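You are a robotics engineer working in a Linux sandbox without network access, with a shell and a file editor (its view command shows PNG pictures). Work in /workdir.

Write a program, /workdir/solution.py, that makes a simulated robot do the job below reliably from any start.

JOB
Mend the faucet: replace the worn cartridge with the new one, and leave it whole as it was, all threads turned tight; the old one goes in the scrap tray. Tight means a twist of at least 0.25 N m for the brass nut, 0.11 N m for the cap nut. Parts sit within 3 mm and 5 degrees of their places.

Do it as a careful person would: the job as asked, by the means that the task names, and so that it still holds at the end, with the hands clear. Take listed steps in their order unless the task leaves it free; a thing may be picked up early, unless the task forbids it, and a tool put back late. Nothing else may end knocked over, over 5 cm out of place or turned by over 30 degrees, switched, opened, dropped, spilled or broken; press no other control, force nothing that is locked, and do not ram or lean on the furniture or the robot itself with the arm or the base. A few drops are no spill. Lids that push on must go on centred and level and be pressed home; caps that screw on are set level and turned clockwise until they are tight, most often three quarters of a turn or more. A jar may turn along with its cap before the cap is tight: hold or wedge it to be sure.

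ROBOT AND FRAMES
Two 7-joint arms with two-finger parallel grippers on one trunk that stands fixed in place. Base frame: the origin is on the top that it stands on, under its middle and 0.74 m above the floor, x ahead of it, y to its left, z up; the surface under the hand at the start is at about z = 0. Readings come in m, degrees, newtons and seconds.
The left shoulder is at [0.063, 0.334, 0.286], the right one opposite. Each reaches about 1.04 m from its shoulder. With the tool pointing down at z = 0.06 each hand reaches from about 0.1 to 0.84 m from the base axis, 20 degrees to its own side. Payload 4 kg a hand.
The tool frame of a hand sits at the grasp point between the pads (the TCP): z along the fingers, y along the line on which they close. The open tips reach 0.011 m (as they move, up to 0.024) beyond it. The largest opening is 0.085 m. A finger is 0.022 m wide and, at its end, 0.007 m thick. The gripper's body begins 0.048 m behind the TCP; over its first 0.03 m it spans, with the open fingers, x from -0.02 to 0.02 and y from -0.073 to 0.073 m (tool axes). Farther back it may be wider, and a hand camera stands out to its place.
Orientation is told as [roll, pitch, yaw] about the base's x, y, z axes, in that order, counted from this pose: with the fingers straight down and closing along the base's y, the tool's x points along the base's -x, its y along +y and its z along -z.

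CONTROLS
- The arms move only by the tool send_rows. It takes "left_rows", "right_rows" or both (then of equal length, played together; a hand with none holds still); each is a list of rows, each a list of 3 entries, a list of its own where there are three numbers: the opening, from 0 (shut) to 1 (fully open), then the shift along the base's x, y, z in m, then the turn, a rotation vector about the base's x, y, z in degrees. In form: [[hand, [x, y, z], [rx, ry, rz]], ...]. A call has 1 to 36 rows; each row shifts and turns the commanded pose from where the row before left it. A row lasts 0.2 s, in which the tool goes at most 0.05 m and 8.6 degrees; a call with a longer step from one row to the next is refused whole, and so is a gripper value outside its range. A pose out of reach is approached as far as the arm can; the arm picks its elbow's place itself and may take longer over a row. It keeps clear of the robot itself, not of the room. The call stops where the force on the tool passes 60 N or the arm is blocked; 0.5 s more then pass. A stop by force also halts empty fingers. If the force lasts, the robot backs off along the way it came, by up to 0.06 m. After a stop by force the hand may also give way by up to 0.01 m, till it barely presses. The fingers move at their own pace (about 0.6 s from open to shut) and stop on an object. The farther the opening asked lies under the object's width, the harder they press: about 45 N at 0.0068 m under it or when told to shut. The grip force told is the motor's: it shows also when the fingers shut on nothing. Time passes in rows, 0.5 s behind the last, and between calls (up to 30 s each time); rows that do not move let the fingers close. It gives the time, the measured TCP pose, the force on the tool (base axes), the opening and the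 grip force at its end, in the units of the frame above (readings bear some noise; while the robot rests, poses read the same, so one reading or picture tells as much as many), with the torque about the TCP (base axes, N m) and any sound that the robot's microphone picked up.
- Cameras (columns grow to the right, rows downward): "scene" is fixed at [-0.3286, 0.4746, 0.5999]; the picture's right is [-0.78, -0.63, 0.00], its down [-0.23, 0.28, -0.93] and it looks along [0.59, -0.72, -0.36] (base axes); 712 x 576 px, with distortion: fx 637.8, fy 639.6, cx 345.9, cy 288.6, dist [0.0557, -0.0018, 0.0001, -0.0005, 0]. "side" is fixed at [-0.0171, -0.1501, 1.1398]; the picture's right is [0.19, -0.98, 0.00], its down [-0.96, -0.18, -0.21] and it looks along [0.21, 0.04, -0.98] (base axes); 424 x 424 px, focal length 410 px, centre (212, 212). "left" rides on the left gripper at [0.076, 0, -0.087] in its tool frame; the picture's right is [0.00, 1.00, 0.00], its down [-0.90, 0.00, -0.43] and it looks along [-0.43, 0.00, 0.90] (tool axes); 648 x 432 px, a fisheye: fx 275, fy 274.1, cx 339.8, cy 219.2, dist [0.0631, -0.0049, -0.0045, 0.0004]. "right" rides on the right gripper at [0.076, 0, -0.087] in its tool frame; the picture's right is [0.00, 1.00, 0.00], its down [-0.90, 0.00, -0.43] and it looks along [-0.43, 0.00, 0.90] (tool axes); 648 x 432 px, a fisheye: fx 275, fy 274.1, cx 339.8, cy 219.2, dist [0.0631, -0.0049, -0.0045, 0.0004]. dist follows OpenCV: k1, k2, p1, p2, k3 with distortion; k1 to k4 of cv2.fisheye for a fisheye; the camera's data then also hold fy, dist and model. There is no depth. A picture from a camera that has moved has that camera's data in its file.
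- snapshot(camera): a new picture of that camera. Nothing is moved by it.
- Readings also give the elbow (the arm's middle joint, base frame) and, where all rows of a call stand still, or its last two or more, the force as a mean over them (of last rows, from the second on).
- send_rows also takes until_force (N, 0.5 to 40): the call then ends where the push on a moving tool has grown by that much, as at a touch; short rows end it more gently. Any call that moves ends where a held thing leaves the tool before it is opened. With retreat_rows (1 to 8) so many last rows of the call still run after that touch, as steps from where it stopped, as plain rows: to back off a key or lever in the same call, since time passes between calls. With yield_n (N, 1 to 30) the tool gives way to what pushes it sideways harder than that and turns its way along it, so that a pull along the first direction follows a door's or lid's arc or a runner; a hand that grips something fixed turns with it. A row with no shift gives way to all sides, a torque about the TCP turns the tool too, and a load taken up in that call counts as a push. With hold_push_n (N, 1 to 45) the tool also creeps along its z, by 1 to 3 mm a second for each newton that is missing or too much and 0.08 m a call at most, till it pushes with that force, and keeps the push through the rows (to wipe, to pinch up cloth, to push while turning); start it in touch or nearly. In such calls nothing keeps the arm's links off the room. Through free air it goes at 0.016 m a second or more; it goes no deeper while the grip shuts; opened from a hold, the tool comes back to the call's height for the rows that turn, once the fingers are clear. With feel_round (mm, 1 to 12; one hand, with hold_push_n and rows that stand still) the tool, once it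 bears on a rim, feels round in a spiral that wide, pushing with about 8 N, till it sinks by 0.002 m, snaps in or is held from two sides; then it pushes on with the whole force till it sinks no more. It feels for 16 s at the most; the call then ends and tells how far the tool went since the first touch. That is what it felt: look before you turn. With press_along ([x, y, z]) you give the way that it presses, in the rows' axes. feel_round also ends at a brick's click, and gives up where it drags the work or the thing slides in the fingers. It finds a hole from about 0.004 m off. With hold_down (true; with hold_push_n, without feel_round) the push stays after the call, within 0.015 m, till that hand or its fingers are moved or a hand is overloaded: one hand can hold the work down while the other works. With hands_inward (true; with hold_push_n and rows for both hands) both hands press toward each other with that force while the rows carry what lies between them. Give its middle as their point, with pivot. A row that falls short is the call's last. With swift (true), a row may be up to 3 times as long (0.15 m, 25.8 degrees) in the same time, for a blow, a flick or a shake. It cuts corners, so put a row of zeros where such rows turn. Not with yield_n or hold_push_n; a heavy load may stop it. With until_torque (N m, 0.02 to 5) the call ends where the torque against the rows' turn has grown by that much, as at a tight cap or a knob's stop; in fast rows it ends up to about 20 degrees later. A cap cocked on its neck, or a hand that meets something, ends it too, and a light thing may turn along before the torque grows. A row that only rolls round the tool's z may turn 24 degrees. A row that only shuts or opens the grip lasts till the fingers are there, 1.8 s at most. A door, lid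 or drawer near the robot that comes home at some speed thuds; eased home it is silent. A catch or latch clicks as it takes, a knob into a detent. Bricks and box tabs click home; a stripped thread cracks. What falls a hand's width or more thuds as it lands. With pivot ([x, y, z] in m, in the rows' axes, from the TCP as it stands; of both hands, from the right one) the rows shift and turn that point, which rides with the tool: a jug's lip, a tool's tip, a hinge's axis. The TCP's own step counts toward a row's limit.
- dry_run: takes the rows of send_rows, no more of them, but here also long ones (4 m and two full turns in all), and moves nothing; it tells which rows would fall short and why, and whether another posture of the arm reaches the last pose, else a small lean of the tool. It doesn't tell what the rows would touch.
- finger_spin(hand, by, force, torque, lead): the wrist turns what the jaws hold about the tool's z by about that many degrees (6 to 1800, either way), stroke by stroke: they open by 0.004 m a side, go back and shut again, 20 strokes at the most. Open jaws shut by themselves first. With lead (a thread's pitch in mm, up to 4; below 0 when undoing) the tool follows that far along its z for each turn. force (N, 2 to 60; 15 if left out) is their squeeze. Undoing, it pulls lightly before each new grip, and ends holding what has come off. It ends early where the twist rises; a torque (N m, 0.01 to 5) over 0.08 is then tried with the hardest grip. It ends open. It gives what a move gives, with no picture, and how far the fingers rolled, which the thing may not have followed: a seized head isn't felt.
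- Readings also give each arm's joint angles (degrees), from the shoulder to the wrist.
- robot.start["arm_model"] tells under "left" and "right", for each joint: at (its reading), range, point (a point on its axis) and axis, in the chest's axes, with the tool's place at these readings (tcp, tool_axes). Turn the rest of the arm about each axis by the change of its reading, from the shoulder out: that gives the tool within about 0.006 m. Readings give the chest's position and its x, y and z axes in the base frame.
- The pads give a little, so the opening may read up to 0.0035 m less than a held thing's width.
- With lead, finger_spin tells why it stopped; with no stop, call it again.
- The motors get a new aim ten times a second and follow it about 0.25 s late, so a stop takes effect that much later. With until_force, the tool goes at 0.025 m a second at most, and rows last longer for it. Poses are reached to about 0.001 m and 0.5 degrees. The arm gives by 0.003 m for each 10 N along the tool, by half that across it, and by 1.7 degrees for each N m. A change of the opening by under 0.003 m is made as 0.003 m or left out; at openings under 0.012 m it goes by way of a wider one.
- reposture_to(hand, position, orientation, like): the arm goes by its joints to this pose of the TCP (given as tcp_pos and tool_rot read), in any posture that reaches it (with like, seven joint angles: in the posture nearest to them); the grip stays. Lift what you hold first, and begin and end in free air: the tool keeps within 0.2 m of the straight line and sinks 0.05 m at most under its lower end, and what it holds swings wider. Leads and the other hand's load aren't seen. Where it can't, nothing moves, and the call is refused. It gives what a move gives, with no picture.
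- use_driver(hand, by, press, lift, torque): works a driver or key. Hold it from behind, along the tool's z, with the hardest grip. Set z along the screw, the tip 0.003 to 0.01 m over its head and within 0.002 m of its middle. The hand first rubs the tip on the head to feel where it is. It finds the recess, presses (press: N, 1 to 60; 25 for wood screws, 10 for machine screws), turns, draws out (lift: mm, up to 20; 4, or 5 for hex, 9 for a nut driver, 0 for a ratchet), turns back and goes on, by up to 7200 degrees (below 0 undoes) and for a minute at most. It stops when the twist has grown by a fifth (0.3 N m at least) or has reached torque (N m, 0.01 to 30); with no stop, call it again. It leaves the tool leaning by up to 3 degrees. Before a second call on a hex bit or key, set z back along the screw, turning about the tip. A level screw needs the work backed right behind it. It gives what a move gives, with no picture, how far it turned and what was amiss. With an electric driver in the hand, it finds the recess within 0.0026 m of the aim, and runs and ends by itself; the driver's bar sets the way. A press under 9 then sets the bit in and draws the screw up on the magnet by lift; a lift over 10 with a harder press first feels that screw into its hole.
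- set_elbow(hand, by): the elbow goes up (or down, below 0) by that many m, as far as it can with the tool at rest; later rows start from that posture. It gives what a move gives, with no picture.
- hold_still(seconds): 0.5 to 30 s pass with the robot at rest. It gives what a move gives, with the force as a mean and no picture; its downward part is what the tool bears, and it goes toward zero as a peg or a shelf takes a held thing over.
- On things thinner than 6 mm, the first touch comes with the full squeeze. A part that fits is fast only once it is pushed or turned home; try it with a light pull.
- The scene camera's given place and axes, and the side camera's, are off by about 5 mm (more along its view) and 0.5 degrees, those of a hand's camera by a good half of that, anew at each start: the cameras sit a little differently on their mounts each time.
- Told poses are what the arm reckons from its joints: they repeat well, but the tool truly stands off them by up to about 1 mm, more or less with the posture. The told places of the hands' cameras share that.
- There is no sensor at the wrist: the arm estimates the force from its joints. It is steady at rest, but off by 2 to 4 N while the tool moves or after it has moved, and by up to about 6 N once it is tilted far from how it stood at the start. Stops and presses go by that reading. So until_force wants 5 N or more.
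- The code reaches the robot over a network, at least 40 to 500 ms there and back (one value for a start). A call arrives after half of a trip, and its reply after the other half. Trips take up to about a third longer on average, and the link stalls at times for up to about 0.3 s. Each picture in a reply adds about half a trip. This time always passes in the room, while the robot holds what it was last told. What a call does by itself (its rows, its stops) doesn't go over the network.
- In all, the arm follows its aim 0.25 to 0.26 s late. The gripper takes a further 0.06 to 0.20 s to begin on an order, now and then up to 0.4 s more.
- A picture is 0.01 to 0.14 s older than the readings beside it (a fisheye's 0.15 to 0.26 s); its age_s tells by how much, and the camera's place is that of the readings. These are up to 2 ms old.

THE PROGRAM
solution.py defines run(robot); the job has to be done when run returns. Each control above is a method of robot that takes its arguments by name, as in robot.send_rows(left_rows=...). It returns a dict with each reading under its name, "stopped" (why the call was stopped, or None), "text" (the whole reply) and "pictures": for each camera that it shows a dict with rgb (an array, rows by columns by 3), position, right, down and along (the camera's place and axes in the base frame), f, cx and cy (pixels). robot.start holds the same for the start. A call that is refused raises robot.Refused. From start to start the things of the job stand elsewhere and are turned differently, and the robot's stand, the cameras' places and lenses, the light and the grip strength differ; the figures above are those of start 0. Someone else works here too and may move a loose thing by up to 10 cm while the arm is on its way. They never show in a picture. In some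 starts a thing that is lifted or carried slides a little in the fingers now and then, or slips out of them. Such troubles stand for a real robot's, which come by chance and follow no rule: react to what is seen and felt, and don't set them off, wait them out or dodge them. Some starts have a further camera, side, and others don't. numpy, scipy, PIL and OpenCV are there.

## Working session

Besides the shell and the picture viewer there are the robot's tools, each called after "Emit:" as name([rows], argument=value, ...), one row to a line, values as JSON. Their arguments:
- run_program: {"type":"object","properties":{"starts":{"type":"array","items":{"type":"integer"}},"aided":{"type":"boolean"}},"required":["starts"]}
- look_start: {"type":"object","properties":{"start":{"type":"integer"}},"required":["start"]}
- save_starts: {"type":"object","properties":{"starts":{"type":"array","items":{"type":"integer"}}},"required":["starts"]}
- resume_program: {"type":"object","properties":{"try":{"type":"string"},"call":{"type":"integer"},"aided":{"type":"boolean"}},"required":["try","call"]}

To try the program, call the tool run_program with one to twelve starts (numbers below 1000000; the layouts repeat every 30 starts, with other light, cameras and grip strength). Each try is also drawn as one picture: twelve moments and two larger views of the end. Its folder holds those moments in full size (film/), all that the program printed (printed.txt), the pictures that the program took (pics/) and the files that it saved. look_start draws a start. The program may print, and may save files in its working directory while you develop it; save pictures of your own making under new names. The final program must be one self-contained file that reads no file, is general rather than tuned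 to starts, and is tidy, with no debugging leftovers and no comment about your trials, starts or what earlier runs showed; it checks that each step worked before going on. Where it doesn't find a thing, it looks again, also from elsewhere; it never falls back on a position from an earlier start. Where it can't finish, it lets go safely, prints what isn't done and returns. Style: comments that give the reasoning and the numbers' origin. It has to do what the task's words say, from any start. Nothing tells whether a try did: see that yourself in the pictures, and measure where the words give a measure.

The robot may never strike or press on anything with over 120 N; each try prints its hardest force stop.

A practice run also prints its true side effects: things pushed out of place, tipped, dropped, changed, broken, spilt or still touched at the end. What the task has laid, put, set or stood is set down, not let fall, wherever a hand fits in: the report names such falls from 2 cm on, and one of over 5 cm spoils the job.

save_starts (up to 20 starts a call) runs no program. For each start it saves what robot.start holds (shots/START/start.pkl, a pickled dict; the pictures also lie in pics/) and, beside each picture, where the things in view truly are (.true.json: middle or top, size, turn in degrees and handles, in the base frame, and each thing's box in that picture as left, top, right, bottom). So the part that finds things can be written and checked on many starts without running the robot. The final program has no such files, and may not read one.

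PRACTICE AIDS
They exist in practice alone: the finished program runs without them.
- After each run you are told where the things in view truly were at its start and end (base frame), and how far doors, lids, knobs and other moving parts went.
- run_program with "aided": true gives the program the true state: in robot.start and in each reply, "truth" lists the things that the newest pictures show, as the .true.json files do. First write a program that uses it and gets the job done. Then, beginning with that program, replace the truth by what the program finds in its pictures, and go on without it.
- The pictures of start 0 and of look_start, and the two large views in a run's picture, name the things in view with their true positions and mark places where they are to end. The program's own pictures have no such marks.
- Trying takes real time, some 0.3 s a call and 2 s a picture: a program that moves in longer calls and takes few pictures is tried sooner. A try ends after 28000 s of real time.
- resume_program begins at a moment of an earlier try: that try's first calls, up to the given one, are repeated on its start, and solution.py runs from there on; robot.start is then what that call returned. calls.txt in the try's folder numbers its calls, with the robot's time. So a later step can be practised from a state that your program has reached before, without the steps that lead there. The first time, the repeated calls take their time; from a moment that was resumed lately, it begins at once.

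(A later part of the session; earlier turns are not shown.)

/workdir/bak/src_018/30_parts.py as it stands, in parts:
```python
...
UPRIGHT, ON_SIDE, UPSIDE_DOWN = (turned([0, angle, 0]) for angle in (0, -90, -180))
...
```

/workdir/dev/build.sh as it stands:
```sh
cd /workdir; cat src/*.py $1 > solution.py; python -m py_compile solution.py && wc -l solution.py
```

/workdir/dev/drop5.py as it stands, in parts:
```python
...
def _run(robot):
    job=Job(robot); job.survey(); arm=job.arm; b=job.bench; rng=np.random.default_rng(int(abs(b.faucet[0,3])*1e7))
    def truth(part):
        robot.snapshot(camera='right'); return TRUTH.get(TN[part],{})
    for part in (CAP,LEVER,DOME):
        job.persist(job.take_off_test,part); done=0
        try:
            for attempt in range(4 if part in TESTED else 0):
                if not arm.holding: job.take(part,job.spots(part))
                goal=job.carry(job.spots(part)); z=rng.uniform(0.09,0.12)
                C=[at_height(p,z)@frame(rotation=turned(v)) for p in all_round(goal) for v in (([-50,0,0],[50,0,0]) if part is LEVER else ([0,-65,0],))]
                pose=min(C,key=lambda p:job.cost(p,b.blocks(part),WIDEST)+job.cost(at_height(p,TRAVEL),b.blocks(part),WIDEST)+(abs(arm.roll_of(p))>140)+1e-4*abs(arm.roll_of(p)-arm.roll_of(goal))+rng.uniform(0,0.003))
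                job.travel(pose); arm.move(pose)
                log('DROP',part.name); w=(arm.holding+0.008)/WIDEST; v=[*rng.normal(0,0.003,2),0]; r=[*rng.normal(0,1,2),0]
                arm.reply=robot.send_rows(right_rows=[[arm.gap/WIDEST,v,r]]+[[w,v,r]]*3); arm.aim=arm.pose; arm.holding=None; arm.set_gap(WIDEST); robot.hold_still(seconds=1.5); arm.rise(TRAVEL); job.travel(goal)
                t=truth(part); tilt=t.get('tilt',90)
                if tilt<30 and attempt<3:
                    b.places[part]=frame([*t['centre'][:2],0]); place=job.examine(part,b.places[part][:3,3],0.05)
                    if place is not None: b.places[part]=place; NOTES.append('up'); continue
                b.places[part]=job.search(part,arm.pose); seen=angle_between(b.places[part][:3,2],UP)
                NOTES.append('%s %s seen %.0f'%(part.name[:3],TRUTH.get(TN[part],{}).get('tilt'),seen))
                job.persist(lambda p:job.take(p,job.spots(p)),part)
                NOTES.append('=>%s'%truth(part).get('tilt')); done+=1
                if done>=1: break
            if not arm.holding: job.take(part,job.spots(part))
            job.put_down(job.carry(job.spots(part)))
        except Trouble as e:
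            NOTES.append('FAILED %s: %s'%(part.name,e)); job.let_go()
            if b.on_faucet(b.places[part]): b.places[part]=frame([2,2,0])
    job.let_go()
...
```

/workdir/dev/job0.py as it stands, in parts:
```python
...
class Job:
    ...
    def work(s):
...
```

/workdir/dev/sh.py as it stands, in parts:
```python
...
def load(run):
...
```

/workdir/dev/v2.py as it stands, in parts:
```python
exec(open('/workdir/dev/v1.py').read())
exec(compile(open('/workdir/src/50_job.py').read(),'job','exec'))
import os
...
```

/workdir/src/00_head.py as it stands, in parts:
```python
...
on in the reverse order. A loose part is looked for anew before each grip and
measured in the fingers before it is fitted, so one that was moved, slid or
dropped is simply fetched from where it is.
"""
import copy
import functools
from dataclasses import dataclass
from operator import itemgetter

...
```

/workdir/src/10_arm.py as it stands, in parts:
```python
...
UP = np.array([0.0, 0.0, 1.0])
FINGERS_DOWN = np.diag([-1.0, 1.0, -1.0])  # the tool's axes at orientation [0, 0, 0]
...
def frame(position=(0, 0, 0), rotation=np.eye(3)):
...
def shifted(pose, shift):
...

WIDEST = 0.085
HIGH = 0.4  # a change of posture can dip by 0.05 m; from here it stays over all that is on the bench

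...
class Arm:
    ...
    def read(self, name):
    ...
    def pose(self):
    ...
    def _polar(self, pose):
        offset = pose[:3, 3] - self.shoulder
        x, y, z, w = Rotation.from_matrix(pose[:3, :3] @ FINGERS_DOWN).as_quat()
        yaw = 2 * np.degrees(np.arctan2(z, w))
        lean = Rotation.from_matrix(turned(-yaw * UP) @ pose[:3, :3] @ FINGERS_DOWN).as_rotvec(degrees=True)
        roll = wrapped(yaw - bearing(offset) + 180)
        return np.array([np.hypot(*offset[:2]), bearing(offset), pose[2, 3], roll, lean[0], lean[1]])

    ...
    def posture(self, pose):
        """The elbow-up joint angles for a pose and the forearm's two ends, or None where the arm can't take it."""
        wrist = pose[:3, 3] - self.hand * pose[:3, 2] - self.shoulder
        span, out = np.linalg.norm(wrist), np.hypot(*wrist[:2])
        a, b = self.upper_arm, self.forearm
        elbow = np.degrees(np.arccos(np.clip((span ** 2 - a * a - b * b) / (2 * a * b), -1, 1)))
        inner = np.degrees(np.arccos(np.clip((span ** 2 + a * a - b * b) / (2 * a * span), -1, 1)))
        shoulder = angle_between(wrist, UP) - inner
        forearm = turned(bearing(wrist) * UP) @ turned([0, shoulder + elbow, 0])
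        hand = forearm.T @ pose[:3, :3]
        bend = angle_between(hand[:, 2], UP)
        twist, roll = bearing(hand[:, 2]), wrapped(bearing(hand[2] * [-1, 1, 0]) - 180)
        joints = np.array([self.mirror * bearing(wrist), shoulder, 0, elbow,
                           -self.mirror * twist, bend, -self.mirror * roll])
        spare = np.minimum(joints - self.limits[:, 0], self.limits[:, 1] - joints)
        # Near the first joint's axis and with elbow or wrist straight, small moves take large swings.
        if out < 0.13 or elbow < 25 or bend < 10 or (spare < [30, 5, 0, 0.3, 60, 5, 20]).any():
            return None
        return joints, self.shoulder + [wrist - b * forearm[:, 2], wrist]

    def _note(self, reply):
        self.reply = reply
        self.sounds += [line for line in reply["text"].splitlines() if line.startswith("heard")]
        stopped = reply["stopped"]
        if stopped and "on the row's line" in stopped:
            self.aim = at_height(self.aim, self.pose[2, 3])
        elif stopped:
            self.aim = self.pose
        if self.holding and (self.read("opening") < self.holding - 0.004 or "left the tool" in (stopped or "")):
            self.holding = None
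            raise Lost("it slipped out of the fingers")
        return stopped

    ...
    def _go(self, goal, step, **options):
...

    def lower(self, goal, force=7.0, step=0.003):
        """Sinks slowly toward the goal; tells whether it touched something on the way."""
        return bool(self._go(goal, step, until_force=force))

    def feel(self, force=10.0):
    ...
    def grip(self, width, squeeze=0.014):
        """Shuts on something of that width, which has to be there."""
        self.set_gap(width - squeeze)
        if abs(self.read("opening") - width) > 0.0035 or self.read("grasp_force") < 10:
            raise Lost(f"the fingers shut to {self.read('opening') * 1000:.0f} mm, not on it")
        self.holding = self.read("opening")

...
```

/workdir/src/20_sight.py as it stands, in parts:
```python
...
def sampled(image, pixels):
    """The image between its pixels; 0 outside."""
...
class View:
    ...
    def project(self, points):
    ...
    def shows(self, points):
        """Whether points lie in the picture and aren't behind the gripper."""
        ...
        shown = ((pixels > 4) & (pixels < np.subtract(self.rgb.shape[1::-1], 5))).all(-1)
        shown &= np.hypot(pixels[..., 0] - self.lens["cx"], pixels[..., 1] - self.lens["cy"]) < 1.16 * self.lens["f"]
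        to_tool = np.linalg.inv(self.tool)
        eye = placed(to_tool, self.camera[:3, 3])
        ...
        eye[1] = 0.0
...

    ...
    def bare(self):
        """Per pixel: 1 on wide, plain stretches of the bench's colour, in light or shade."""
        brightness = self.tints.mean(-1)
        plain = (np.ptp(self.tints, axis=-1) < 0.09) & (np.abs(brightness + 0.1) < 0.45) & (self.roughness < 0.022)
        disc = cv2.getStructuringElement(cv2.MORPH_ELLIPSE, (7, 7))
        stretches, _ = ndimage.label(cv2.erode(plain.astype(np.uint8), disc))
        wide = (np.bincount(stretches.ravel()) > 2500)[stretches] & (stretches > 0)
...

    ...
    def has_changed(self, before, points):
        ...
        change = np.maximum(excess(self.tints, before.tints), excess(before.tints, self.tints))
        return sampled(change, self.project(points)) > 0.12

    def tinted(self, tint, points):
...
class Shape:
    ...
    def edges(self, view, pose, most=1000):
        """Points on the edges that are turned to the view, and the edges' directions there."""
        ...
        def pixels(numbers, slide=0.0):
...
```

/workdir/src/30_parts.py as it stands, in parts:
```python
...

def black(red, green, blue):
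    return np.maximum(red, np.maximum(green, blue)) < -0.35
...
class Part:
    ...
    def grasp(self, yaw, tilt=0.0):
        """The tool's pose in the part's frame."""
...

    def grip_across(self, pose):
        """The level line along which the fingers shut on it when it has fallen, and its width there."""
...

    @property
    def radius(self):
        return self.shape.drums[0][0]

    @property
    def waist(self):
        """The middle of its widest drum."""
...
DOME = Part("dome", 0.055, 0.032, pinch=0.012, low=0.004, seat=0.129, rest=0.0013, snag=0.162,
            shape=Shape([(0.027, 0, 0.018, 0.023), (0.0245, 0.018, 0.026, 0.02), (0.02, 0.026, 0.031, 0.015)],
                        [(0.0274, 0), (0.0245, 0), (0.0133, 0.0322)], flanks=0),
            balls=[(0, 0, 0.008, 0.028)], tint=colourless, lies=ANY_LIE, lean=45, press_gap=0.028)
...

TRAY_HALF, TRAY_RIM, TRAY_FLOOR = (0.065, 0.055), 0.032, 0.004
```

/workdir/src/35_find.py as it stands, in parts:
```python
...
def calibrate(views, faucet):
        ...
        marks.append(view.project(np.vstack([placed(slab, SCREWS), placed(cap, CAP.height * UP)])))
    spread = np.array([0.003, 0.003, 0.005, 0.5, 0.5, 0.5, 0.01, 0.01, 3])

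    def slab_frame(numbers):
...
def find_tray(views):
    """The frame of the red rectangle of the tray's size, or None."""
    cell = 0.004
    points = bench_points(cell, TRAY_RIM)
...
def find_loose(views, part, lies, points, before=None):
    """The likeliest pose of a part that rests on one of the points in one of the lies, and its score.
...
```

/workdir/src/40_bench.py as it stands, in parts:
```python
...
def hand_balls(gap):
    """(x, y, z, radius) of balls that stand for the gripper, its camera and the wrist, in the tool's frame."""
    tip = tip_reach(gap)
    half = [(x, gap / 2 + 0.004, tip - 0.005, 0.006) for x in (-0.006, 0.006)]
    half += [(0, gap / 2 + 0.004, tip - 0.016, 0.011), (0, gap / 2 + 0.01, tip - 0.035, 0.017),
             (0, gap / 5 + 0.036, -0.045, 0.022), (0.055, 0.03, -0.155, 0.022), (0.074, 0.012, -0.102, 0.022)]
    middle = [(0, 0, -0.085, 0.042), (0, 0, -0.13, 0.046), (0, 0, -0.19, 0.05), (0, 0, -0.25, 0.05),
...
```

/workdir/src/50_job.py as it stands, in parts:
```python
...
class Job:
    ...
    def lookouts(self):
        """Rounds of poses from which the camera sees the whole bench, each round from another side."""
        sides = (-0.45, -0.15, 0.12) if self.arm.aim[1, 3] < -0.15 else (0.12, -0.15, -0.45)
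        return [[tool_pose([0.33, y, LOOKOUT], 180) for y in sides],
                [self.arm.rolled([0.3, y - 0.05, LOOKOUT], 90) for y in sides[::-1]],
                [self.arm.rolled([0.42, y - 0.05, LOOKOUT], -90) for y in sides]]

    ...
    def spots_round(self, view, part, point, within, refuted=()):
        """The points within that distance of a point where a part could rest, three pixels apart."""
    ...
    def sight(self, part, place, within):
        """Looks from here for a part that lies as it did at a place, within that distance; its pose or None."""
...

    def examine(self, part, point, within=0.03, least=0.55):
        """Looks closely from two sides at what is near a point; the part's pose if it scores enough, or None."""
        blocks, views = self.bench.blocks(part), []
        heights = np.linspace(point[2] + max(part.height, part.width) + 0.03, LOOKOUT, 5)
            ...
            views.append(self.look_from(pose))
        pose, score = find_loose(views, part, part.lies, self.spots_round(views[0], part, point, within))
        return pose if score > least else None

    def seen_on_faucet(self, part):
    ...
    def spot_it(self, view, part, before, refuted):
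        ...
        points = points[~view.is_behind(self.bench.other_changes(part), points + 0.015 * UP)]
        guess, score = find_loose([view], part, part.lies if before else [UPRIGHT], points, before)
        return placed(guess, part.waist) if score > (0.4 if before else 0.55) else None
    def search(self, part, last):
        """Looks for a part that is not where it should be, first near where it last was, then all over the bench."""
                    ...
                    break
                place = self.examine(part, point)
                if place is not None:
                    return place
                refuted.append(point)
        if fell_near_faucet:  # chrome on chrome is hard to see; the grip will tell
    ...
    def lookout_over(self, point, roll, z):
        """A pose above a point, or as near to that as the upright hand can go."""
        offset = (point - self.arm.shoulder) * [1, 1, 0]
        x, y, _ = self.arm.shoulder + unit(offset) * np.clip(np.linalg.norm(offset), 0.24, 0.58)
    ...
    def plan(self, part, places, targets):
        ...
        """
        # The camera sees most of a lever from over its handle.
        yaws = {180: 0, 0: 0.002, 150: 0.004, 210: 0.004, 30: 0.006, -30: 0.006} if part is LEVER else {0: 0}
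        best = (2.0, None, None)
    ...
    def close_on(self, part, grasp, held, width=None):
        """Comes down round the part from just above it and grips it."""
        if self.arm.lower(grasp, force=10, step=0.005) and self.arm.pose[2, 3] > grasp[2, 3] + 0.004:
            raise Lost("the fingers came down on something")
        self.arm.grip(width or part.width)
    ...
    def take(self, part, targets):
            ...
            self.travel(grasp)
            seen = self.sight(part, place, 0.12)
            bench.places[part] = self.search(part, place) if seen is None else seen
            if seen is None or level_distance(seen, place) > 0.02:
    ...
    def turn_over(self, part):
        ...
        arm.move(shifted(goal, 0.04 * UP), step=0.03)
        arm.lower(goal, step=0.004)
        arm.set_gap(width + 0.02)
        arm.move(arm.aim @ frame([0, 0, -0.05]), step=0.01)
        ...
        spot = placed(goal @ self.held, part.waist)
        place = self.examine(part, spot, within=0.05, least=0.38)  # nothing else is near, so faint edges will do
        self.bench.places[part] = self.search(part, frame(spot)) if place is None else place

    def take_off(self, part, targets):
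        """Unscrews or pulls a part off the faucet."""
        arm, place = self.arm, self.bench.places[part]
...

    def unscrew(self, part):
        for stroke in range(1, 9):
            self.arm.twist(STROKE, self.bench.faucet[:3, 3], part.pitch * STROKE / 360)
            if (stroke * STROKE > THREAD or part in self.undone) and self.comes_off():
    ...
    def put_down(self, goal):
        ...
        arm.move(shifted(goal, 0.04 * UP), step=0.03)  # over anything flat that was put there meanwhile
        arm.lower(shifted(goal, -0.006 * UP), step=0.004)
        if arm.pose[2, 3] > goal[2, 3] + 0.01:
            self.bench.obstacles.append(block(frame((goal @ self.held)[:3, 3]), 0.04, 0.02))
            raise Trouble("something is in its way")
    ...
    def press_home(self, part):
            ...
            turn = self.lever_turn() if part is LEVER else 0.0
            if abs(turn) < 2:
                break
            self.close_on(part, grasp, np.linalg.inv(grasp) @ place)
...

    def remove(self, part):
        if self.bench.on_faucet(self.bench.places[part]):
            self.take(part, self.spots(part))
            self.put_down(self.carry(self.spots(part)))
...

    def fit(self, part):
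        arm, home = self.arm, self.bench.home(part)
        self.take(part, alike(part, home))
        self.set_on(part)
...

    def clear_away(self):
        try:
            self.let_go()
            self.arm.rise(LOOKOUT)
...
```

```bash
cd /workdir; f(){ sed 's/ F \[[^]]*\] Tz [-0-9.]* / /' | cut -c1-${1:-200}; }; echo == 19; grep -B3 "PRINT lever" runs/025_start19/log.txt | f 170 | head -16; grep "plan_turn lever\|find_loose lever.*views 2" runs/025_start19/log.txt | f 150; echo == 3; grep -B7 "PRINT lever: the right" runs/025_start3/log.txt | f 330
```

```text
== 19
  t 239.3 [574.8, -33.2, 82.4] e [0.5, -0.2, -0.3] [0.0, 5.8, 87.8] op 0.046 g 0.2 j [42, 54, 21, 66, -13, 66, -115] 
  CLOSE_ON lever
   t 241.6 [574.8, -32.1, 53.7] e [0.5, 0.9, 21.0] [-0.2, 5.7, 87.8] op 0.046 g 0.1 j [42, 56, 21, 68, -14, 62, -115] r8: TOUCH
PRINT lever: the fingers came down on something
--
  t 281.3 [574.1, -32.1, 81.4] e [0.2, 0.8, -1.3] [0.0, 6.1, 88.2] op 0.046 g 0.1 j [42, 54, 20, 66, -12, 66, -116] 
  CLOSE_ON lever
   t 283.6 [574.2, -32.2, 52.0] e [0.3, 0.7, 19.3] [-0.3, 6.0, 88.2] op 0.046 g 0.1 j [42, 56, 20, 68, -13, 62, -115] r9: TOUCH
PRINT lever: the fingers came down on something
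--
  t 465.0 [574.8, -33.1, 82.4] e [0.2, 0.0, -0.3] [-0.1, 5.9, 85.6] op 0.046 g 0.0 j [38, 53, 12, 66, -5, 65, -123] 
  CLOSE_ON lever
   t 467.3 [575.8, -32.3, 52.3] e [1.2, 0.8, 19.6] [-0.5, 5.8, 85.6] op 0.046 g 0.1 j [38, 55, 12, 67, -5, 61, -123] r9: TOUCH
PRINT lever: the fingers came down on something
  find_loose lever [-8.9, 8.6, 20.0] yaw -100.7 tilt 90.0 share 0.22 TRUE [0.575, 0.003] yaw -94.0 tilt 90 z [-0.011, 0.042] views 2 lies 5 pts 361 (1
  find_loose lever [587.2, -34.8, 20.0] yaw 87.8 tilt 90.0 share 0.60 TRUE [0.575, 0.003] yaw -94.0 tilt 90 z [-0.011, 0.042] views 2 lies 5 pts 361 (
  plan_turn lever cost 0.486 tilts 6 6 end [510.0, 97.0, 20.0] yaw -90.0 tilt 90.0 (5.4s)
  find_loose lever [586.8, -34.7, 20.0] yaw 88.1 tilt 90.0 share 0.57 TRUE [0.575, 0.003] yaw -94.0 tilt 90 z [-0.011, 0.042] views 2 lies 5 pts 361 (
  plan_turn lever cost 0.486 tilts 6 6 end [510.0, 97.0, 20.0] yaw -90.0 tilt 90.0 (3.9s)
  find_loose lever [586.8, -34.9, 20.0] yaw 87.9 tilt 90.0 share 0.52 TRUE [0.575, 0.003] yaw -94.0 tilt 90 z [-0.011, 0.042] views 2 lies 5 pts 361 (
  find_loose lever [655.1, -32.8, 20.0] yaw -93.4 tilt 90.0 share 0.37 TRUE [0.575, 0.003] yaw -94.0 tilt 90 z [-0.011, 0.042] views 2 lies 5 pts 300 
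  find_loose lever [-4.6, -25.7, 20.0] yaw -113.3 tilt 90.0 share 0.17 TRUE [0.575, 0.003] yaw -94.0 tilt 90 z [-0.011, 0.042] views 2 lies 5 pts 361 
  find_loose lever [-29.4, 4.3, 20.0] yaw -116.9 tilt 90.0 share 0.15 TRUE [0.575, 0.003] yaw -94.0 tilt 90 z [-0.011, 0.042] views 2 lies 5 pts 361 (
  find_loose lever [587.5, -35.5, 20.0] yaw 85.4 tilt 90.0 share 0.55 TRUE [0.575, 0.003] yaw -94.0 tilt 90 z [-0.011, 0.042] views 2 lies 5 pts 361 (
  plan_turn lever cost 0.486 tilts 6 6 end [510.0, 97.0, 20.0] yaw -90.0 tilt 90.0 (5.4s)
  find_loose lever [586.8, -30.3, 20.0] yaw 87.9 tilt 90.0 share 0.50 TRUE [0.575, 0.003] yaw -94.0 tilt 90 z [-0.011, 0.042] views 2 lies 5 pts 361 (
  find_loose lever [654.3, -30.7, 20.0] yaw -91.7 tilt 90.0 share 0.40 TRUE [0.575, 0.003] yaw -94.0 tilt 90 z [-0.011, 0.042] views 2 lies 5 pts 293 
  find_loose lever [-27.9, -16.6, 20.0] yaw -110.0 tilt 90.0 share 0.18 TRUE [0.575, 0.003] yaw -94.0 tilt 90 z [-0.011, 0.042] views 2 lies 5 pts 361
  find_loose lever [587.6, -35.7, 20.0] yaw 85.6 tilt 90.0 share 0.53 TRUE [0.575, 0.003] yaw -94.0 tilt 90 z [-0.011, 0.042] views 2 lies 5 pts 361 (
  find_loose lever [586.6, -35.2, 20.0] yaw 87.8 tilt 90.0 share 0.58 TRUE [0.575, 0.003] yaw -94.0 tilt 90 z [-0.011, 0.042] views 2 lies 5 pts 361 (
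  plan_turn lever cost 0.486 tilts 6 6 end [510.0, 97.0, 20.0] yaw -90.0 tilt 90.0 (4.2s)
   find_loose lever [509.9, 92.0, 20.0] yaw -89.9 tilt 90.0 share 0.56 TRUE [0.524, 0.059] yaw 90.0 tilt 90 z [-0.011, 0.042] views 2 lies 5 pts 2209 
  plan_turn lever cost 0.092 tilts 54 -51 end [521.3, 110.0, 17.3] yaw -165.0 tilt 60.0 (0.5s)
   find_loose lever [534.1, 94.5, 20.0] yaw 170.7 tilt 90.0 share 0.56 TRUE [0.495, 0.088] yaw -9.0 tilt 90 z [-0.011, 0.042] views 2 lies 5 pts 2025 
  plan_turn lever cost 0.197 tilts -6 -6 end [510.0, 97.0, 20.0] yaw -90.0 tilt 90.0 (4.1s)
   find_loose lever [509.0, 101.7, 20.0] yaw -90.0 tilt 90.0 share 0.59 TRUE [0.523, 0.059] yaw 90.0 tilt 90 z [-0.011, 0.042] views 2 lies 5 pts 2209
  plan_turn lever cost 0.092 tilts 54 -51 end [521.3, 110.0, 17.3] yaw -165.0 tilt 60.0 (0.6s)
   find_loose lever [526.9, 120.8, 3.8] yaw -163.9 tilt 11.0 share 0.68 TRUE [0.489, 0.109] yaw 17.0 tilt 11 z [-0.014, 0.033] views 2 lies 5 pts 2025
== 3
   t 243.8 [435.6, -525.9, 26.0] e [0.3, 0.0, 0.5] [0.0, -5.9, 77.0] op 0.04 g 38.2 j [-18, 42, 21, 110, -33, 37, -42] 
  t 246.7 [435.5, -525.7, 245.3] e [0.2, 0.2, 0.3] [0.0, -5.8, 77.0] op 0.04 g 37.4 j [-9, 22, 31, 95, -17, 70, -58] 
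  t 248.6 [435.9, -526.3, 360.1] e [0.6, -0.4, 0.1] [0.0, -5.8, 76.9] op 0.04 g 37.8 j [-9, 18, 32, 78, -14, 90, -62] 
  t 250.2 [435.7, -525.3, 360.0] e [0.4, 0.6, 0.0] [-0.1, -0.1, 77.0] op 0.04 g 37.8 j [-4, 16, 32, 80, -9, 86, -67] 
  t 257.5 [319.0, 240.7, 359.7] e [-0.1, -0.2, -0.3] [0.0, 0.2, -44.8] op 0.04 g 37.8 j [65, 56, -17, 6, 16, 118, 68] 
  t 259.1 [319.4, 239.4, 359.2] e [0.3, -1.5, -0.8] [0.0, -0.3, -44.9] op 0.04 g 38.0 j [65, 56, -6, 7, 6, 118, 69] the pose is out of reach right hand out of reach, approached as far as the arm can: row 1 (row 1: joint 6 at its end (1 is at the shoulder); short by 0.001 m and 6.0 degrees)
  t 260.5 [318.2, 241.3, 359.8] e [-0.9, 0.4, -0.2] [0.2, -0.1, -44.9] op 0.04 g 38.1 j [65, 56, -6, 5, 6, 118, 69] 
PRINT lever: the right arm was stopped: the pose is out of reach
```

```bash
cd /workdir; grep -n -A4 "CLOSE_ON lever" runs/025_start19/log.txt | sed -n 6,34p | cut -c1-190; grep -n "SHOT\|views 2" runs/025_start19/log.txt | sed -n 14,22p | cut -c1-100
```

```text
--
119:  CLOSE_ON lever
120-   t 241.6 [574.8, -32.1, 53.7] e [0.5, 0.9, 21.0] [-0.2, 5.7, 87.8] F [-2.3, -1.4, 4.3] Tz -0.15 op 0.046 g 0.1 j [42, 56, 21, 68, -14, 62, -115] r8: TOUCH
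121-PRINT lever: the fingers came down on something
122-LET_GO
123- t 243.3 [574.8, -33.2, 53.2] e [0.5, -0.2, -0.5] [-0.2, 5.9, 87.9] F [0.1, 0.0, 2.6] Tz -0.27 op 0.066 g 0.0 j [42, 56, 21, 68, -14, 62, -115] 
--
146:  CLOSE_ON lever
147-   t 283.6 [574.2, -32.2, 52.0] e [0.3, 0.7, 19.3] [-0.3, 6.0, 88.2] F [-2.7, -0.5, 3.6] Tz -0.12 op 0.046 g 0.1 j [42, 56, 20, 68, -13, 62, -115] r9: TOUCH
148-PRINT lever: the fingers came down on something
149-LET_GO
150- t 284.6 [574.2, -32.3, 52.3] e [0.3, 0.6, 0.3] [-0.4, 6.0, 88.2] F [-2.1, -0.6, 1.9] Tz -0.04 op 0.066 g 0.1 j [42, 56, 20, 68, -13, 62, -115] 
--
245:  CLOSE_ON lever
246-   t 467.3 [575.8, -32.3, 52.3] e [1.2, 0.8, 19.6] [-0.5, 5.8, 85.6] F [-3.3, -1.7, 4.6] Tz -0.1 op 0.046 g 0.1 j [38, 55, 12, 67, -5, 61, -123] r9: TOUCH
247-PRINT lever: the fingers came down on something
248-LET_GO
249- t 468.5 [575.1, -32.8, 52.1] e [0.5, 0.3, -0.2] [-0.2, 6.0, 85.6] F [-2.4, 0.9, 3.4] Tz -0.06 op 0.066 g 0.3 j [38, 55, 12, 67, -5, 62, -123] 
--
344:  CLOSE_ON lever
345-   t 661.0 [573.8, -32.5, 34.0] e [0.1, 0.9, 1.3] [-0.4, 6.0, 88.1] F [-2.1, 2.0, 2.2] Tz 0.01 op 0.046 g 0.5 j [43, 58, 23, 69, -16, 60, -114] 
346-   t 662.2 [574.4, -34.2, 34.0] e [0.7, -0.8, 1.3] [0.0, 6.3, 87.6] F [-0.3, 0.1, 4.1] Tz -0.07 op 0.026 g 41.5 j [43, 58, 23, 68, -16, 61, -114] 
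347-  t 664.6 [573.9, -33.4, 245.4] e [0.2, -0.0, 0.4] [-0.1, 6.1, 87.7] F [-1.3, -1.2, -0.2] Tz -0.1 op 0.026 g 41.4 j [42, 46, 25, 51, -12, 89, -116] 
348-  t 670.0 [523.1, 96.0, 244.2] e [0.1, 0.3, -0.8] [-0.1, 5.9, -89.9] F [-0.9, 0.2, 1.0] Tz -0.12 op 0.026 g 41.7 j [33, 46, -19, 51, 9, 80, 43] 
--
370:  CLOSE_ON lever
371-   t 712.6 [523.6, 77.3, 30.8] e [0.6, 0.2, -0.0] [0.0, 54.1, -89.7] F [-1.7, 0.3, 1.9] Tz -0.15 op 0.0464 g 0.0 j [2, 64, -28, 96, -72, 30, 145] 
372-   t 713.8 [523.4, 77.3, 30.7] e [0.4, 0.2, -0.1] [-0.1, 54.1, -89.8] F [-2.1, 0.8, 2.0] Tz -0.19 op 0.026 g 42.0 j [2, 64, -27, 96, -72, 30, 145] 
373-  t 716.1 [523.1, 77.1, 245.4] e [0.1, -0.0, 0.4] [-0.1, 54.1, -89.8] F [-0.3, 0.1, -1.0] Tz -0.07 op 0.026 g 41.6 j [6, 38, -20, 93, -58, 46, 111] 
93:  SHOT 13
99:  SHOT 14
100:  find_loose lever [-8.9, 8.6, 20.0] yaw -100.7 tilt 90.0 share 0.22 TRUE [0.575, 0.003] yaw -94
106:  SHOT 15
111:  SHOT 16
112:  find_loose lever [587.2, -34.8, 20.0] yaw 87.8 tilt 90.0 share 0.60 TRUE [0.575, 0.003] yaw -9
129: SHOT 17
135:  SHOT 18
139:  SHOT 19
```

```bash
cd /workdir; python - <<'E'
def sub(f,a,b,n=1):
    s=open(f).read(); assert s.count(a)==n,(f,a,s.count(a)); open(f,'w').write(s.replace(a,b))
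A='src/10_arm.py'; J='src/50_job.py'; P='src/30_parts.py'
sub(A,'''    def lower(self, goal, force=7.0, step=0.003):
        """Sinks slowly toward the goal; tells whether it touched something on the way."""
        return bool(self._go(goal, step, until_force=force))
''','''    def lower(self, goal, within=np.inf, force=7.0, step=0.003):
        """Sinks slowly toward the goal till it touches something; tells whether it came within that height of it.

        The force is only an estimate and can jump in free air, so a touch that comes too early has to come twice.
        """
        for _ in range(2):
            self._go(goal, step, until_force=force)
            if self.pose[2, 3] < goal[2, 3] + within:
                return True
        return False
''')
sub(J,'''        if self.arm.lower(grasp, force=10, step=0.005) and self.arm.pose[2, 3] > grasp[2, 3] + 0.004:
''','''        if not self.arm.lower(grasp, within=0.004, force=10, step=0.005):
''')
sub(J,'''        arm.lower(goal, step=0.004)
''','''        arm.lower(goal, within=0.005, step=0.004)
''')
sub(J,'''        arm.lower(shifted(goal, -0.006 * UP), step=0.004)
        if arm.pose[2, 3] > goal[2, 3] + 0.01:
''','''        if not arm.lower(shifted(goal, -0.006 * UP), within=0.016, step=0.004):
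''')
sub(P,'''    def grip_across(self, pose):''','''    @property
    def distinct_lies(self):
        """The lies in which it can be told from other things; the dome on its side is just a faint, straight line."""
        return [lie for lie in self.lies if not (self is DOME and lie is ON_SIDE)]

    def grip_across(self, pose):''')
sub(J,'''    def examine(self, part, point, within=0.03, least=0.55):
        """Looks closely from two sides at what is near a point; the part's pose if it scores enough, or None."""
''','''    def examine(self, part, lies, point, within):
        """Looks closely from two sides at what is near a point; the part's likeliest pose there, and its score."""
''')
sub(J,'''        pose, score = find_loose(views, part, part.lies, self.spots_round(views[0], part, point, within))
        return pose if score > least else None
''','''        return find_loose(views, part, lies, self.spots_round(views[0], part, point, within))
''')
sub(J,'''part.lies if before else [UPRIGHT], points, before)''','''part.distinct_lies if before else [UPRIGHT], points, before)''')
sub(J,'''                place = self.examine(part, point)
                if place is not None:
                    return place
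''','''                place, score = self.examine(part, part.distinct_lies, point, 0.03)
                if score > 0.55:
                    return place
''')
sub(J,'''        place = self.examine(part, spot, within=0.05, least=0.38)  # nothing else is near, so faint edges will do
        self.bench.places[part] = self.search(part, frame(spot)) if place is None else place
''','''        place, score = self.examine(part, part.lies, spot, 0.05)
        found = score > 0.3  # nothing else is near, so faint edges will do
        self.bench.places[part] = place if found else self.search(part, frame(spot))
''')
s=open('dev/drop5.py').read()
s=s.replace("place=job.examine(part,b.places[part][:3,3],0.05)","place=job.examine(part,part.lies,b.places[part][:3,3],0.05)[0]")
open('dev/drop5.py','w').write(s)
E
sh dev/build.sh; python dev/unused.py; grep -h -A14 "^ *EXAMINE" runs/02[45]_*/log.txt | grep "views 2" | awk '{for(i=1;i<=NF;i++) if($i=="pts" && $(i+1)>1500) print}' | sed 's/ z \[.*views/ views/' | sort -t'e' -k1,1 | awk '{for(i=1;i<=NF;i++) if($i=="share") s=$(i+1); if (s<0.56) print}' | cut -c1-150
```

```text
1719 solution.py
unused run 1705
local bright_blue green
local _polar y
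local _polar x
   find_loose dome [258.2, 134.4, 27.4] yaw -42.7 tilt 90.0 share 0.51 TRUE [0.247, 0.146] yaw -135.0 tilt 90 views 2 lies 3 pts 2209 (0.9s)
   find_loose dome [313.7, 59.7, 27.4] yaw 85.6 tilt 90.0 share 0.41 TRUE [0.309, 0.044] yaw 180.0 tilt 90 views 2 lies 3 pts 2209 (1.1s)
   find_loose dome [384.3, -610.2, 27.4] yaw 93.3 tilt 90.0 share 0.44 TRUE [0.393, -0.627] yaw -180.0 tilt 90 views 2 lies 3 pts 2209 (1.2s)
   find_loose dome [418.3, 168.4, 0.0] yaw -0.0 tilt 0.0 share 0.33 TRUE [0.431, 0.175] yaw -70.0 tilt 179 views 2 lies 2 pts 1849 (0.6s)
   find_loose dome [448.0, -160.2, 27.4] yaw -89.8 tilt 90.0 share 0.44 TRUE [0.447, -0.144] yaw 3.0 tilt 90 views 2 lies 3 pts 2025 (1.2s)
   find_loose dome [451.2, -136.1, 32.2] yaw -180.0 tilt 180.0 share 0.31 TRUE [0.45, -0.131] yaw -143.0 tilt 100 views 2 lies 3 pts 2025 (0.9s)
   find_loose dome [460.2, -47.7, 0.0] yaw 0.0 tilt 0.0 share 0.32 TRUE [0.438, 0.079] yaw 48.0 tilt 180 views 2 lies 2 pts 1849 (0.5s)
   find_loose dome [460.5, -48.4, 0.0] yaw 0.0 tilt 0.0 share 0.31 TRUE [0.438, 0.067] yaw -131.0 tilt 180 views 2 lies 2 pts 1849 (0.4s)
   find_loose dome [518.0, -441.6, 27.4] yaw 88.9 tilt 90.0 share 0.46 TRUE [0.513, -0.456] yaw 1.0 tilt 90 views 2 lies 3 pts 2025 (1.6s)
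   find_loose lever [274.3, 202.4, 20.0] yaw -44.6 tilt 90.0 share 0.53 TRUE [0.314, 0.182] yaw 135.0 tilt 90 views 2 lies 5 pts 2401 (5.5s)
   find_loose lever [293.7, 146.8, 20.0] yaw -48.6 tilt 90.0 share 0.41 TRUE [0.34, 0.126] yaw 141.0 tilt 90 views 2 lies 5 pts 2401 (4.0s)
   find_loose lever [514.8, 29.6, 3.8] yaw -69.6 tilt 11.0 share 0.50 TRUE [0.531, -0.01] yaw 113.0 tilt 0 views 2 lies 5 pts 2209 (3.6s)
```

```bash
cd /workdir; python - <<'E'
def sub(f,a,b,n=1):
    s=open(f).read(); assert s.count(a)==n,(f,a,s.count(a)); open(f,'w').write(s.replace(a,b))
A='src/10_arm.py'; S='src/20_sight.py'; P='src/30_parts.py'; F='src/35_find.py'; B='src/40_bench.py'; J='src/50_job.py'; H='src/00_head.py'
sub(J,'found = score > 0.3  #','found = score > 0.38  #')
sub(H,'''measured in the fingers before it is fitted, so one that was moved, slid or
dropped is simply fetched from where it is.
"""''','''measured in the fingers before it is fitted, so one that was moved, slid or
dropped is fetched from where it is, and stood up first if it fell over.

Things are found by laying their known outlines on a picture's edges. Such a
fit scores from 0 to 1: a part seen from near by has 0.6 to 0.9, since some of
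its edges are always faint, and chance edges have less than about 0.5.
"""''')
# arm
sub(A,'''WIDEST = 0.085
''','''WIDEST = 0.085  # the fingers' largest opening
''')
sub(A,'''        x, y, z, w = Rotation.from_matrix(pose[:3, :3] @ FINGERS_DOWN).as_quat()
''','''        _, _, z, w = Rotation.from_matrix(pose[:3, :3] @ FINGERS_DOWN).as_quat()
''')
sub(A,'''        # Near the first joint's axis and with elbow or wrist straight, small moves take large swings.
''','''        # Near the first joint's axis and with elbow or wrist straight, small moves take large swings.
        # Joints 1, 5 and 7 get wide margins, since they make up for it when the arm moves its elbow aside.
''')
sub(A,'''        if self.holding and (self.read("opening") < self.holding - 0.004 or "left the tool" in (stopped or "")):
''','''        # The pads give by 3.5 mm at most, so fingers that shut farther have lost their load.
        if self.holding and (self.read("opening") < self.holding - 0.004 or "left the tool" in (stopped or "")):
''')
sub(A,'''        """Shuts on something of that width, which has to be there."""
''','''        """Shuts on something of that width, which has to be there.

        The squeeze is the 6.8 mm to full force and the pads' give of 3.5 mm, with some to spare.
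        """
''')
sub(A,'''        The force is only an estimate and can jump in free air, so a touch that comes too early has to come twice.
''','''        The force is an estimate, off by up to 4 N either way while the arm
        moves. So a touch that comes too early counts only if it comes twice.
''')
# sight
sub(S,'''        shown &= np.hypot(pixels[..., 0] - self.lens["cx"], pixels[..., 1] - self.lens["cy"]) < 1.16 * self.lens["f"]
''','''        from_centre = np.hypot(pixels[..., 0] - self.lens["cx"], pixels[..., 1] - self.lens["cy"])
        shown &= from_centre < 1.16 * self.lens["f"]  # the fisheye's circle
''')
sub(S,'''        """Per pixel: 1 on wide, plain stretches of the bench's colour, in light or shade."""
''','''        """Per pixel: 1 on wide, plain stretches of the bench's colour, in light or shade.

        The limits on colour and roughness lie just over the cameras' grain; 2500 pixels are more than any part covers.
        """
''')
sub(S,'''        return sampled(change, self.project(points)) > 0.12
''','''        return sampled(change, self.project(points)) > 0.12  # over the grain and the arm's soft shadow
''')
# parts
sub(P,'''def black(red, green, blue):''','''# Tints are tests on the logarithm of a colour against the bench's: 0.35 is a factor of 1.4.

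def black(red, green, blue):''')
sub(P,'''TRAY_HALF, TRAY_RIM, TRAY_FLOOR = (0.065, 0.055), 0.032, 0.004''','''TRAY_HALF, TRAY_RIM, TRAY_FLOOR = (0.065, 0.055), 0.032, 0.004  # half its length and width, and two heights''')
# find
sub(F,'''    spread = np.array([0.003, 0.003, 0.005, 0.5, 0.5, 0.5, 0.01, 0.01, 3])
''','''    # The mount is off by some 3 mm, more along its view, and half a degree; the rough frame by 10 mm and 3 degrees.
    spread = np.array([0.003, 0.003, 0.005, 0.5, 0.5, 0.5, 0.01, 0.01, 3])
''')
sub(F,'''    """The frame of the red rectangle of the tray's size, or None."""
''','''    """The frame of the red rectangle of the tray's size, or None. Part of it may be hidden, so 30 % of it will do."""
''')
# bench
sub(B,'''    """(x, y, z, radius) of balls that stand for the gripper, its camera and the wrist, in the tool's frame."""
''','''    """(x, y, z, radius) of balls that stand for the gripper, its camera and the wrist, in the tool's frame.

    Fingers, body and camera follow the gripper's stated sizes; the rest is as the fixed cameras show it.
    """
''')
# job
sub(J,'''        """Rounds of poses from which the camera sees the whole bench, each round from another side."""
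''','''        """Rounds of poses from which the camera sees the whole bench, each round from another side.

        From this height a picture spans some 0.8 m, so views 0.3 m apart show each place at least twice.
        """
''')
sub(J,'''        """A pose above a point, or as near to that as the upright hand can go."""
''','''        """A pose above a point, or as near to that as the upright hand can go at any roll and clear of the mast."""
''')
sub(J,'''            seen = self.sight(part, place, 0.12)
''','''            seen = self.sight(part, place, 0.12)  # someone may have moved it by 0.1 m
''')
sub(J,'''        """Unscrews or pulls a part off the faucet."""''','''        """Unscrews or pulls a part off the faucet. As everywhere, the fingers come with 10 mm to spare on each side."""''')
sub(J,'''    def unscrew(self, part):
''','''    def unscrew(self, part):
        """Undoes a nut stroke by stroke, till it follows a light pull; the thread takes four strokes."""
''')
sub(J,'''        # The camera sees most of a lever from over its handle.
''','''        # The camera sees most of a lever from over its handle. Tilts up to 32 degrees keep the hand over the bench.
''')
sub(J,'''            if abs(turn) < 2:
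''','''            if abs(turn) < 2:  # of the 5 degrees allowed
''')
sub(J,'''    def remove(self, part):
''','''    def remove(self, part):
        """Takes a part off the faucet and lays it on the bench, unless it has come to lie there already."""
''')
sub(J,'''    def fit(self, part):
''','''    def fit(self, part):
        """Puts a part in its place on the faucet and makes it fast."""
''')
sub(J,'''    def clear_away(self):
''','''    def clear_away(self):
        """Leaves the hand empty and high over the work."""
''')
E
sh dev/build.sh; python dev/unused.py; sed -n '/^class Job/,/def lookouts/p' solution.py | sed -n 40,80p; sed -n '/def let_go/,$p' solution.py
```

```text
1746 solution.py
unused run 1732
local bright_blue green
        return best

    def travel(self, goal):
        """Rises, crosses the bench and stops above the goal, at the height for travel."""
        arm = self.arm
        arm.rise(TRAVEL, step=0.03)
        arm.keep_elbow_up()
        if abs(arm.read("joint angles")[0]) > 135 and not arm.holding:  # the shoulder has wound round, to near its stop
            arm.unfold([0.33, np.clip(arm.aim[1, 3], -0.55, 0), HIGH])
        part = self.part if arm.holding else None
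        blocks = self.bench.blocks(part, at_faucet=True)
        load = carried(self.held, part.balls) if part else np.empty((0, 4))

        def in_front(pose):  # of the arms' columns and the mast
            return shifted(pose, [max(0.26 - pose[0, 3], 0), 0, 0])

        def cost(route):
            rows = [pose for a, b in zip([arm.aim] + route, route) for pose in arm.path(a, b)]
            return 0.001 * len(route) + sum(self.cost(pose, blocks, arm.gap, load) + 0.0002 for pose in rows)

        end = at_height(goal, max(goal[2, 3], TRAVEL))
        routes = [[end], [in_front(arm.aim), in_front(end), end],
                  [self.straight_above(arm.aim), self.straight_above(end), end]]
        routes += [[at_height(pose, OVERHEAD) for pose in [arm.aim] + route] + [end] for route in routes]
        for pose in min(routes, key=cost):
            if not np.allclose(pose, arm.aim, atol=0.002):
                arm.move(pose)

    # ----- Looking -----

    def lookouts(self):
    def let_go(self):
        """Empties the hand: a part in the air is set down on the bench, one on the faucet stays there."""
        arm = self.arm
        if arm.holding:
            part, place = self.part, arm.pose @ self.held
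            if self.bench.on_faucet(place) and place[2, 3] < part.seat + part.rest + 0.004:
                self.bench.places[part] = place
            else:
                self.put_down(self.carry(self.spots(part, self.bench.places[part][:3, :3])))  # as it was taken
        arm.set_gap(arm.read("opening") + 0.02)
        arm.rise(TRAVEL, step=0.02)

    def clear_away(self):
        """Leaves the hand empty and high over the work."""
        try:
            self.let_go()
            self.arm.rise(LOOKOUT)
        except (Trouble, self.robot.Refused) as trouble:
            print(f"The hand could not be cleared: {trouble}.")

    def persist(self, step, part):
        """Does a step; after a mishap it finds the part again and starts the step anew."""
        mishap = lost_at = None
        for _ in range(6):
            try:
                if mishap:
                    self.let_go()
                if lost_at is not None:
                    self.bench.places[part], lost_at = self.search(part, lost_at), None
                return step(part)
            except Trouble as trouble:
                print(f"{part.name}: {trouble}")
                mishap = trouble
                if isinstance(trouble, Gone):
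                    break
                if isinstance(trouble, Lost):
                    lost_at = self.arm.pose
        raise mishap


def run(robot):
    job = Job(robot)
    steps = [("take off", job.remove, part) for part in (CAP, LEVER, DOME, NUT)]
    steps += [("scrap", job.scrap, WORN)]
    steps += [("fit", job.fit, part) for part in (NEW, NUT, DOME, LEVER, CAP)]
    try:
        job.survey()
        while steps:
            job.persist(*steps[0][1:])
            steps.pop(0)
        print("The faucet is mended.")
    except (Trouble, robot.Refused) as trouble:
        print(f"Gave up: {trouble}. Not done: " + ", ".join(f"{verb} the {part.name}" for verb, _, part in steps) + ".")
    finally:
        job.clear_away()
```

```bash
cd /workdir; wc -l solution.py; ls; ls src; md5sum solution.py bak/solution_023.py
```

```text
1746 solution.py
__pycache__
bak
dev
pics
runs
shots
solution.py
src
start0
tmp
00_head.py
10_arm.py
20_sight.py
30_parts.py
35_find.py
40_bench.py
50_job.py
c70e8cce7b6012506b1820435de322ec  solution.py
8b2054a2d4f194a93018b74b65969996  bak/solution_023.py
```

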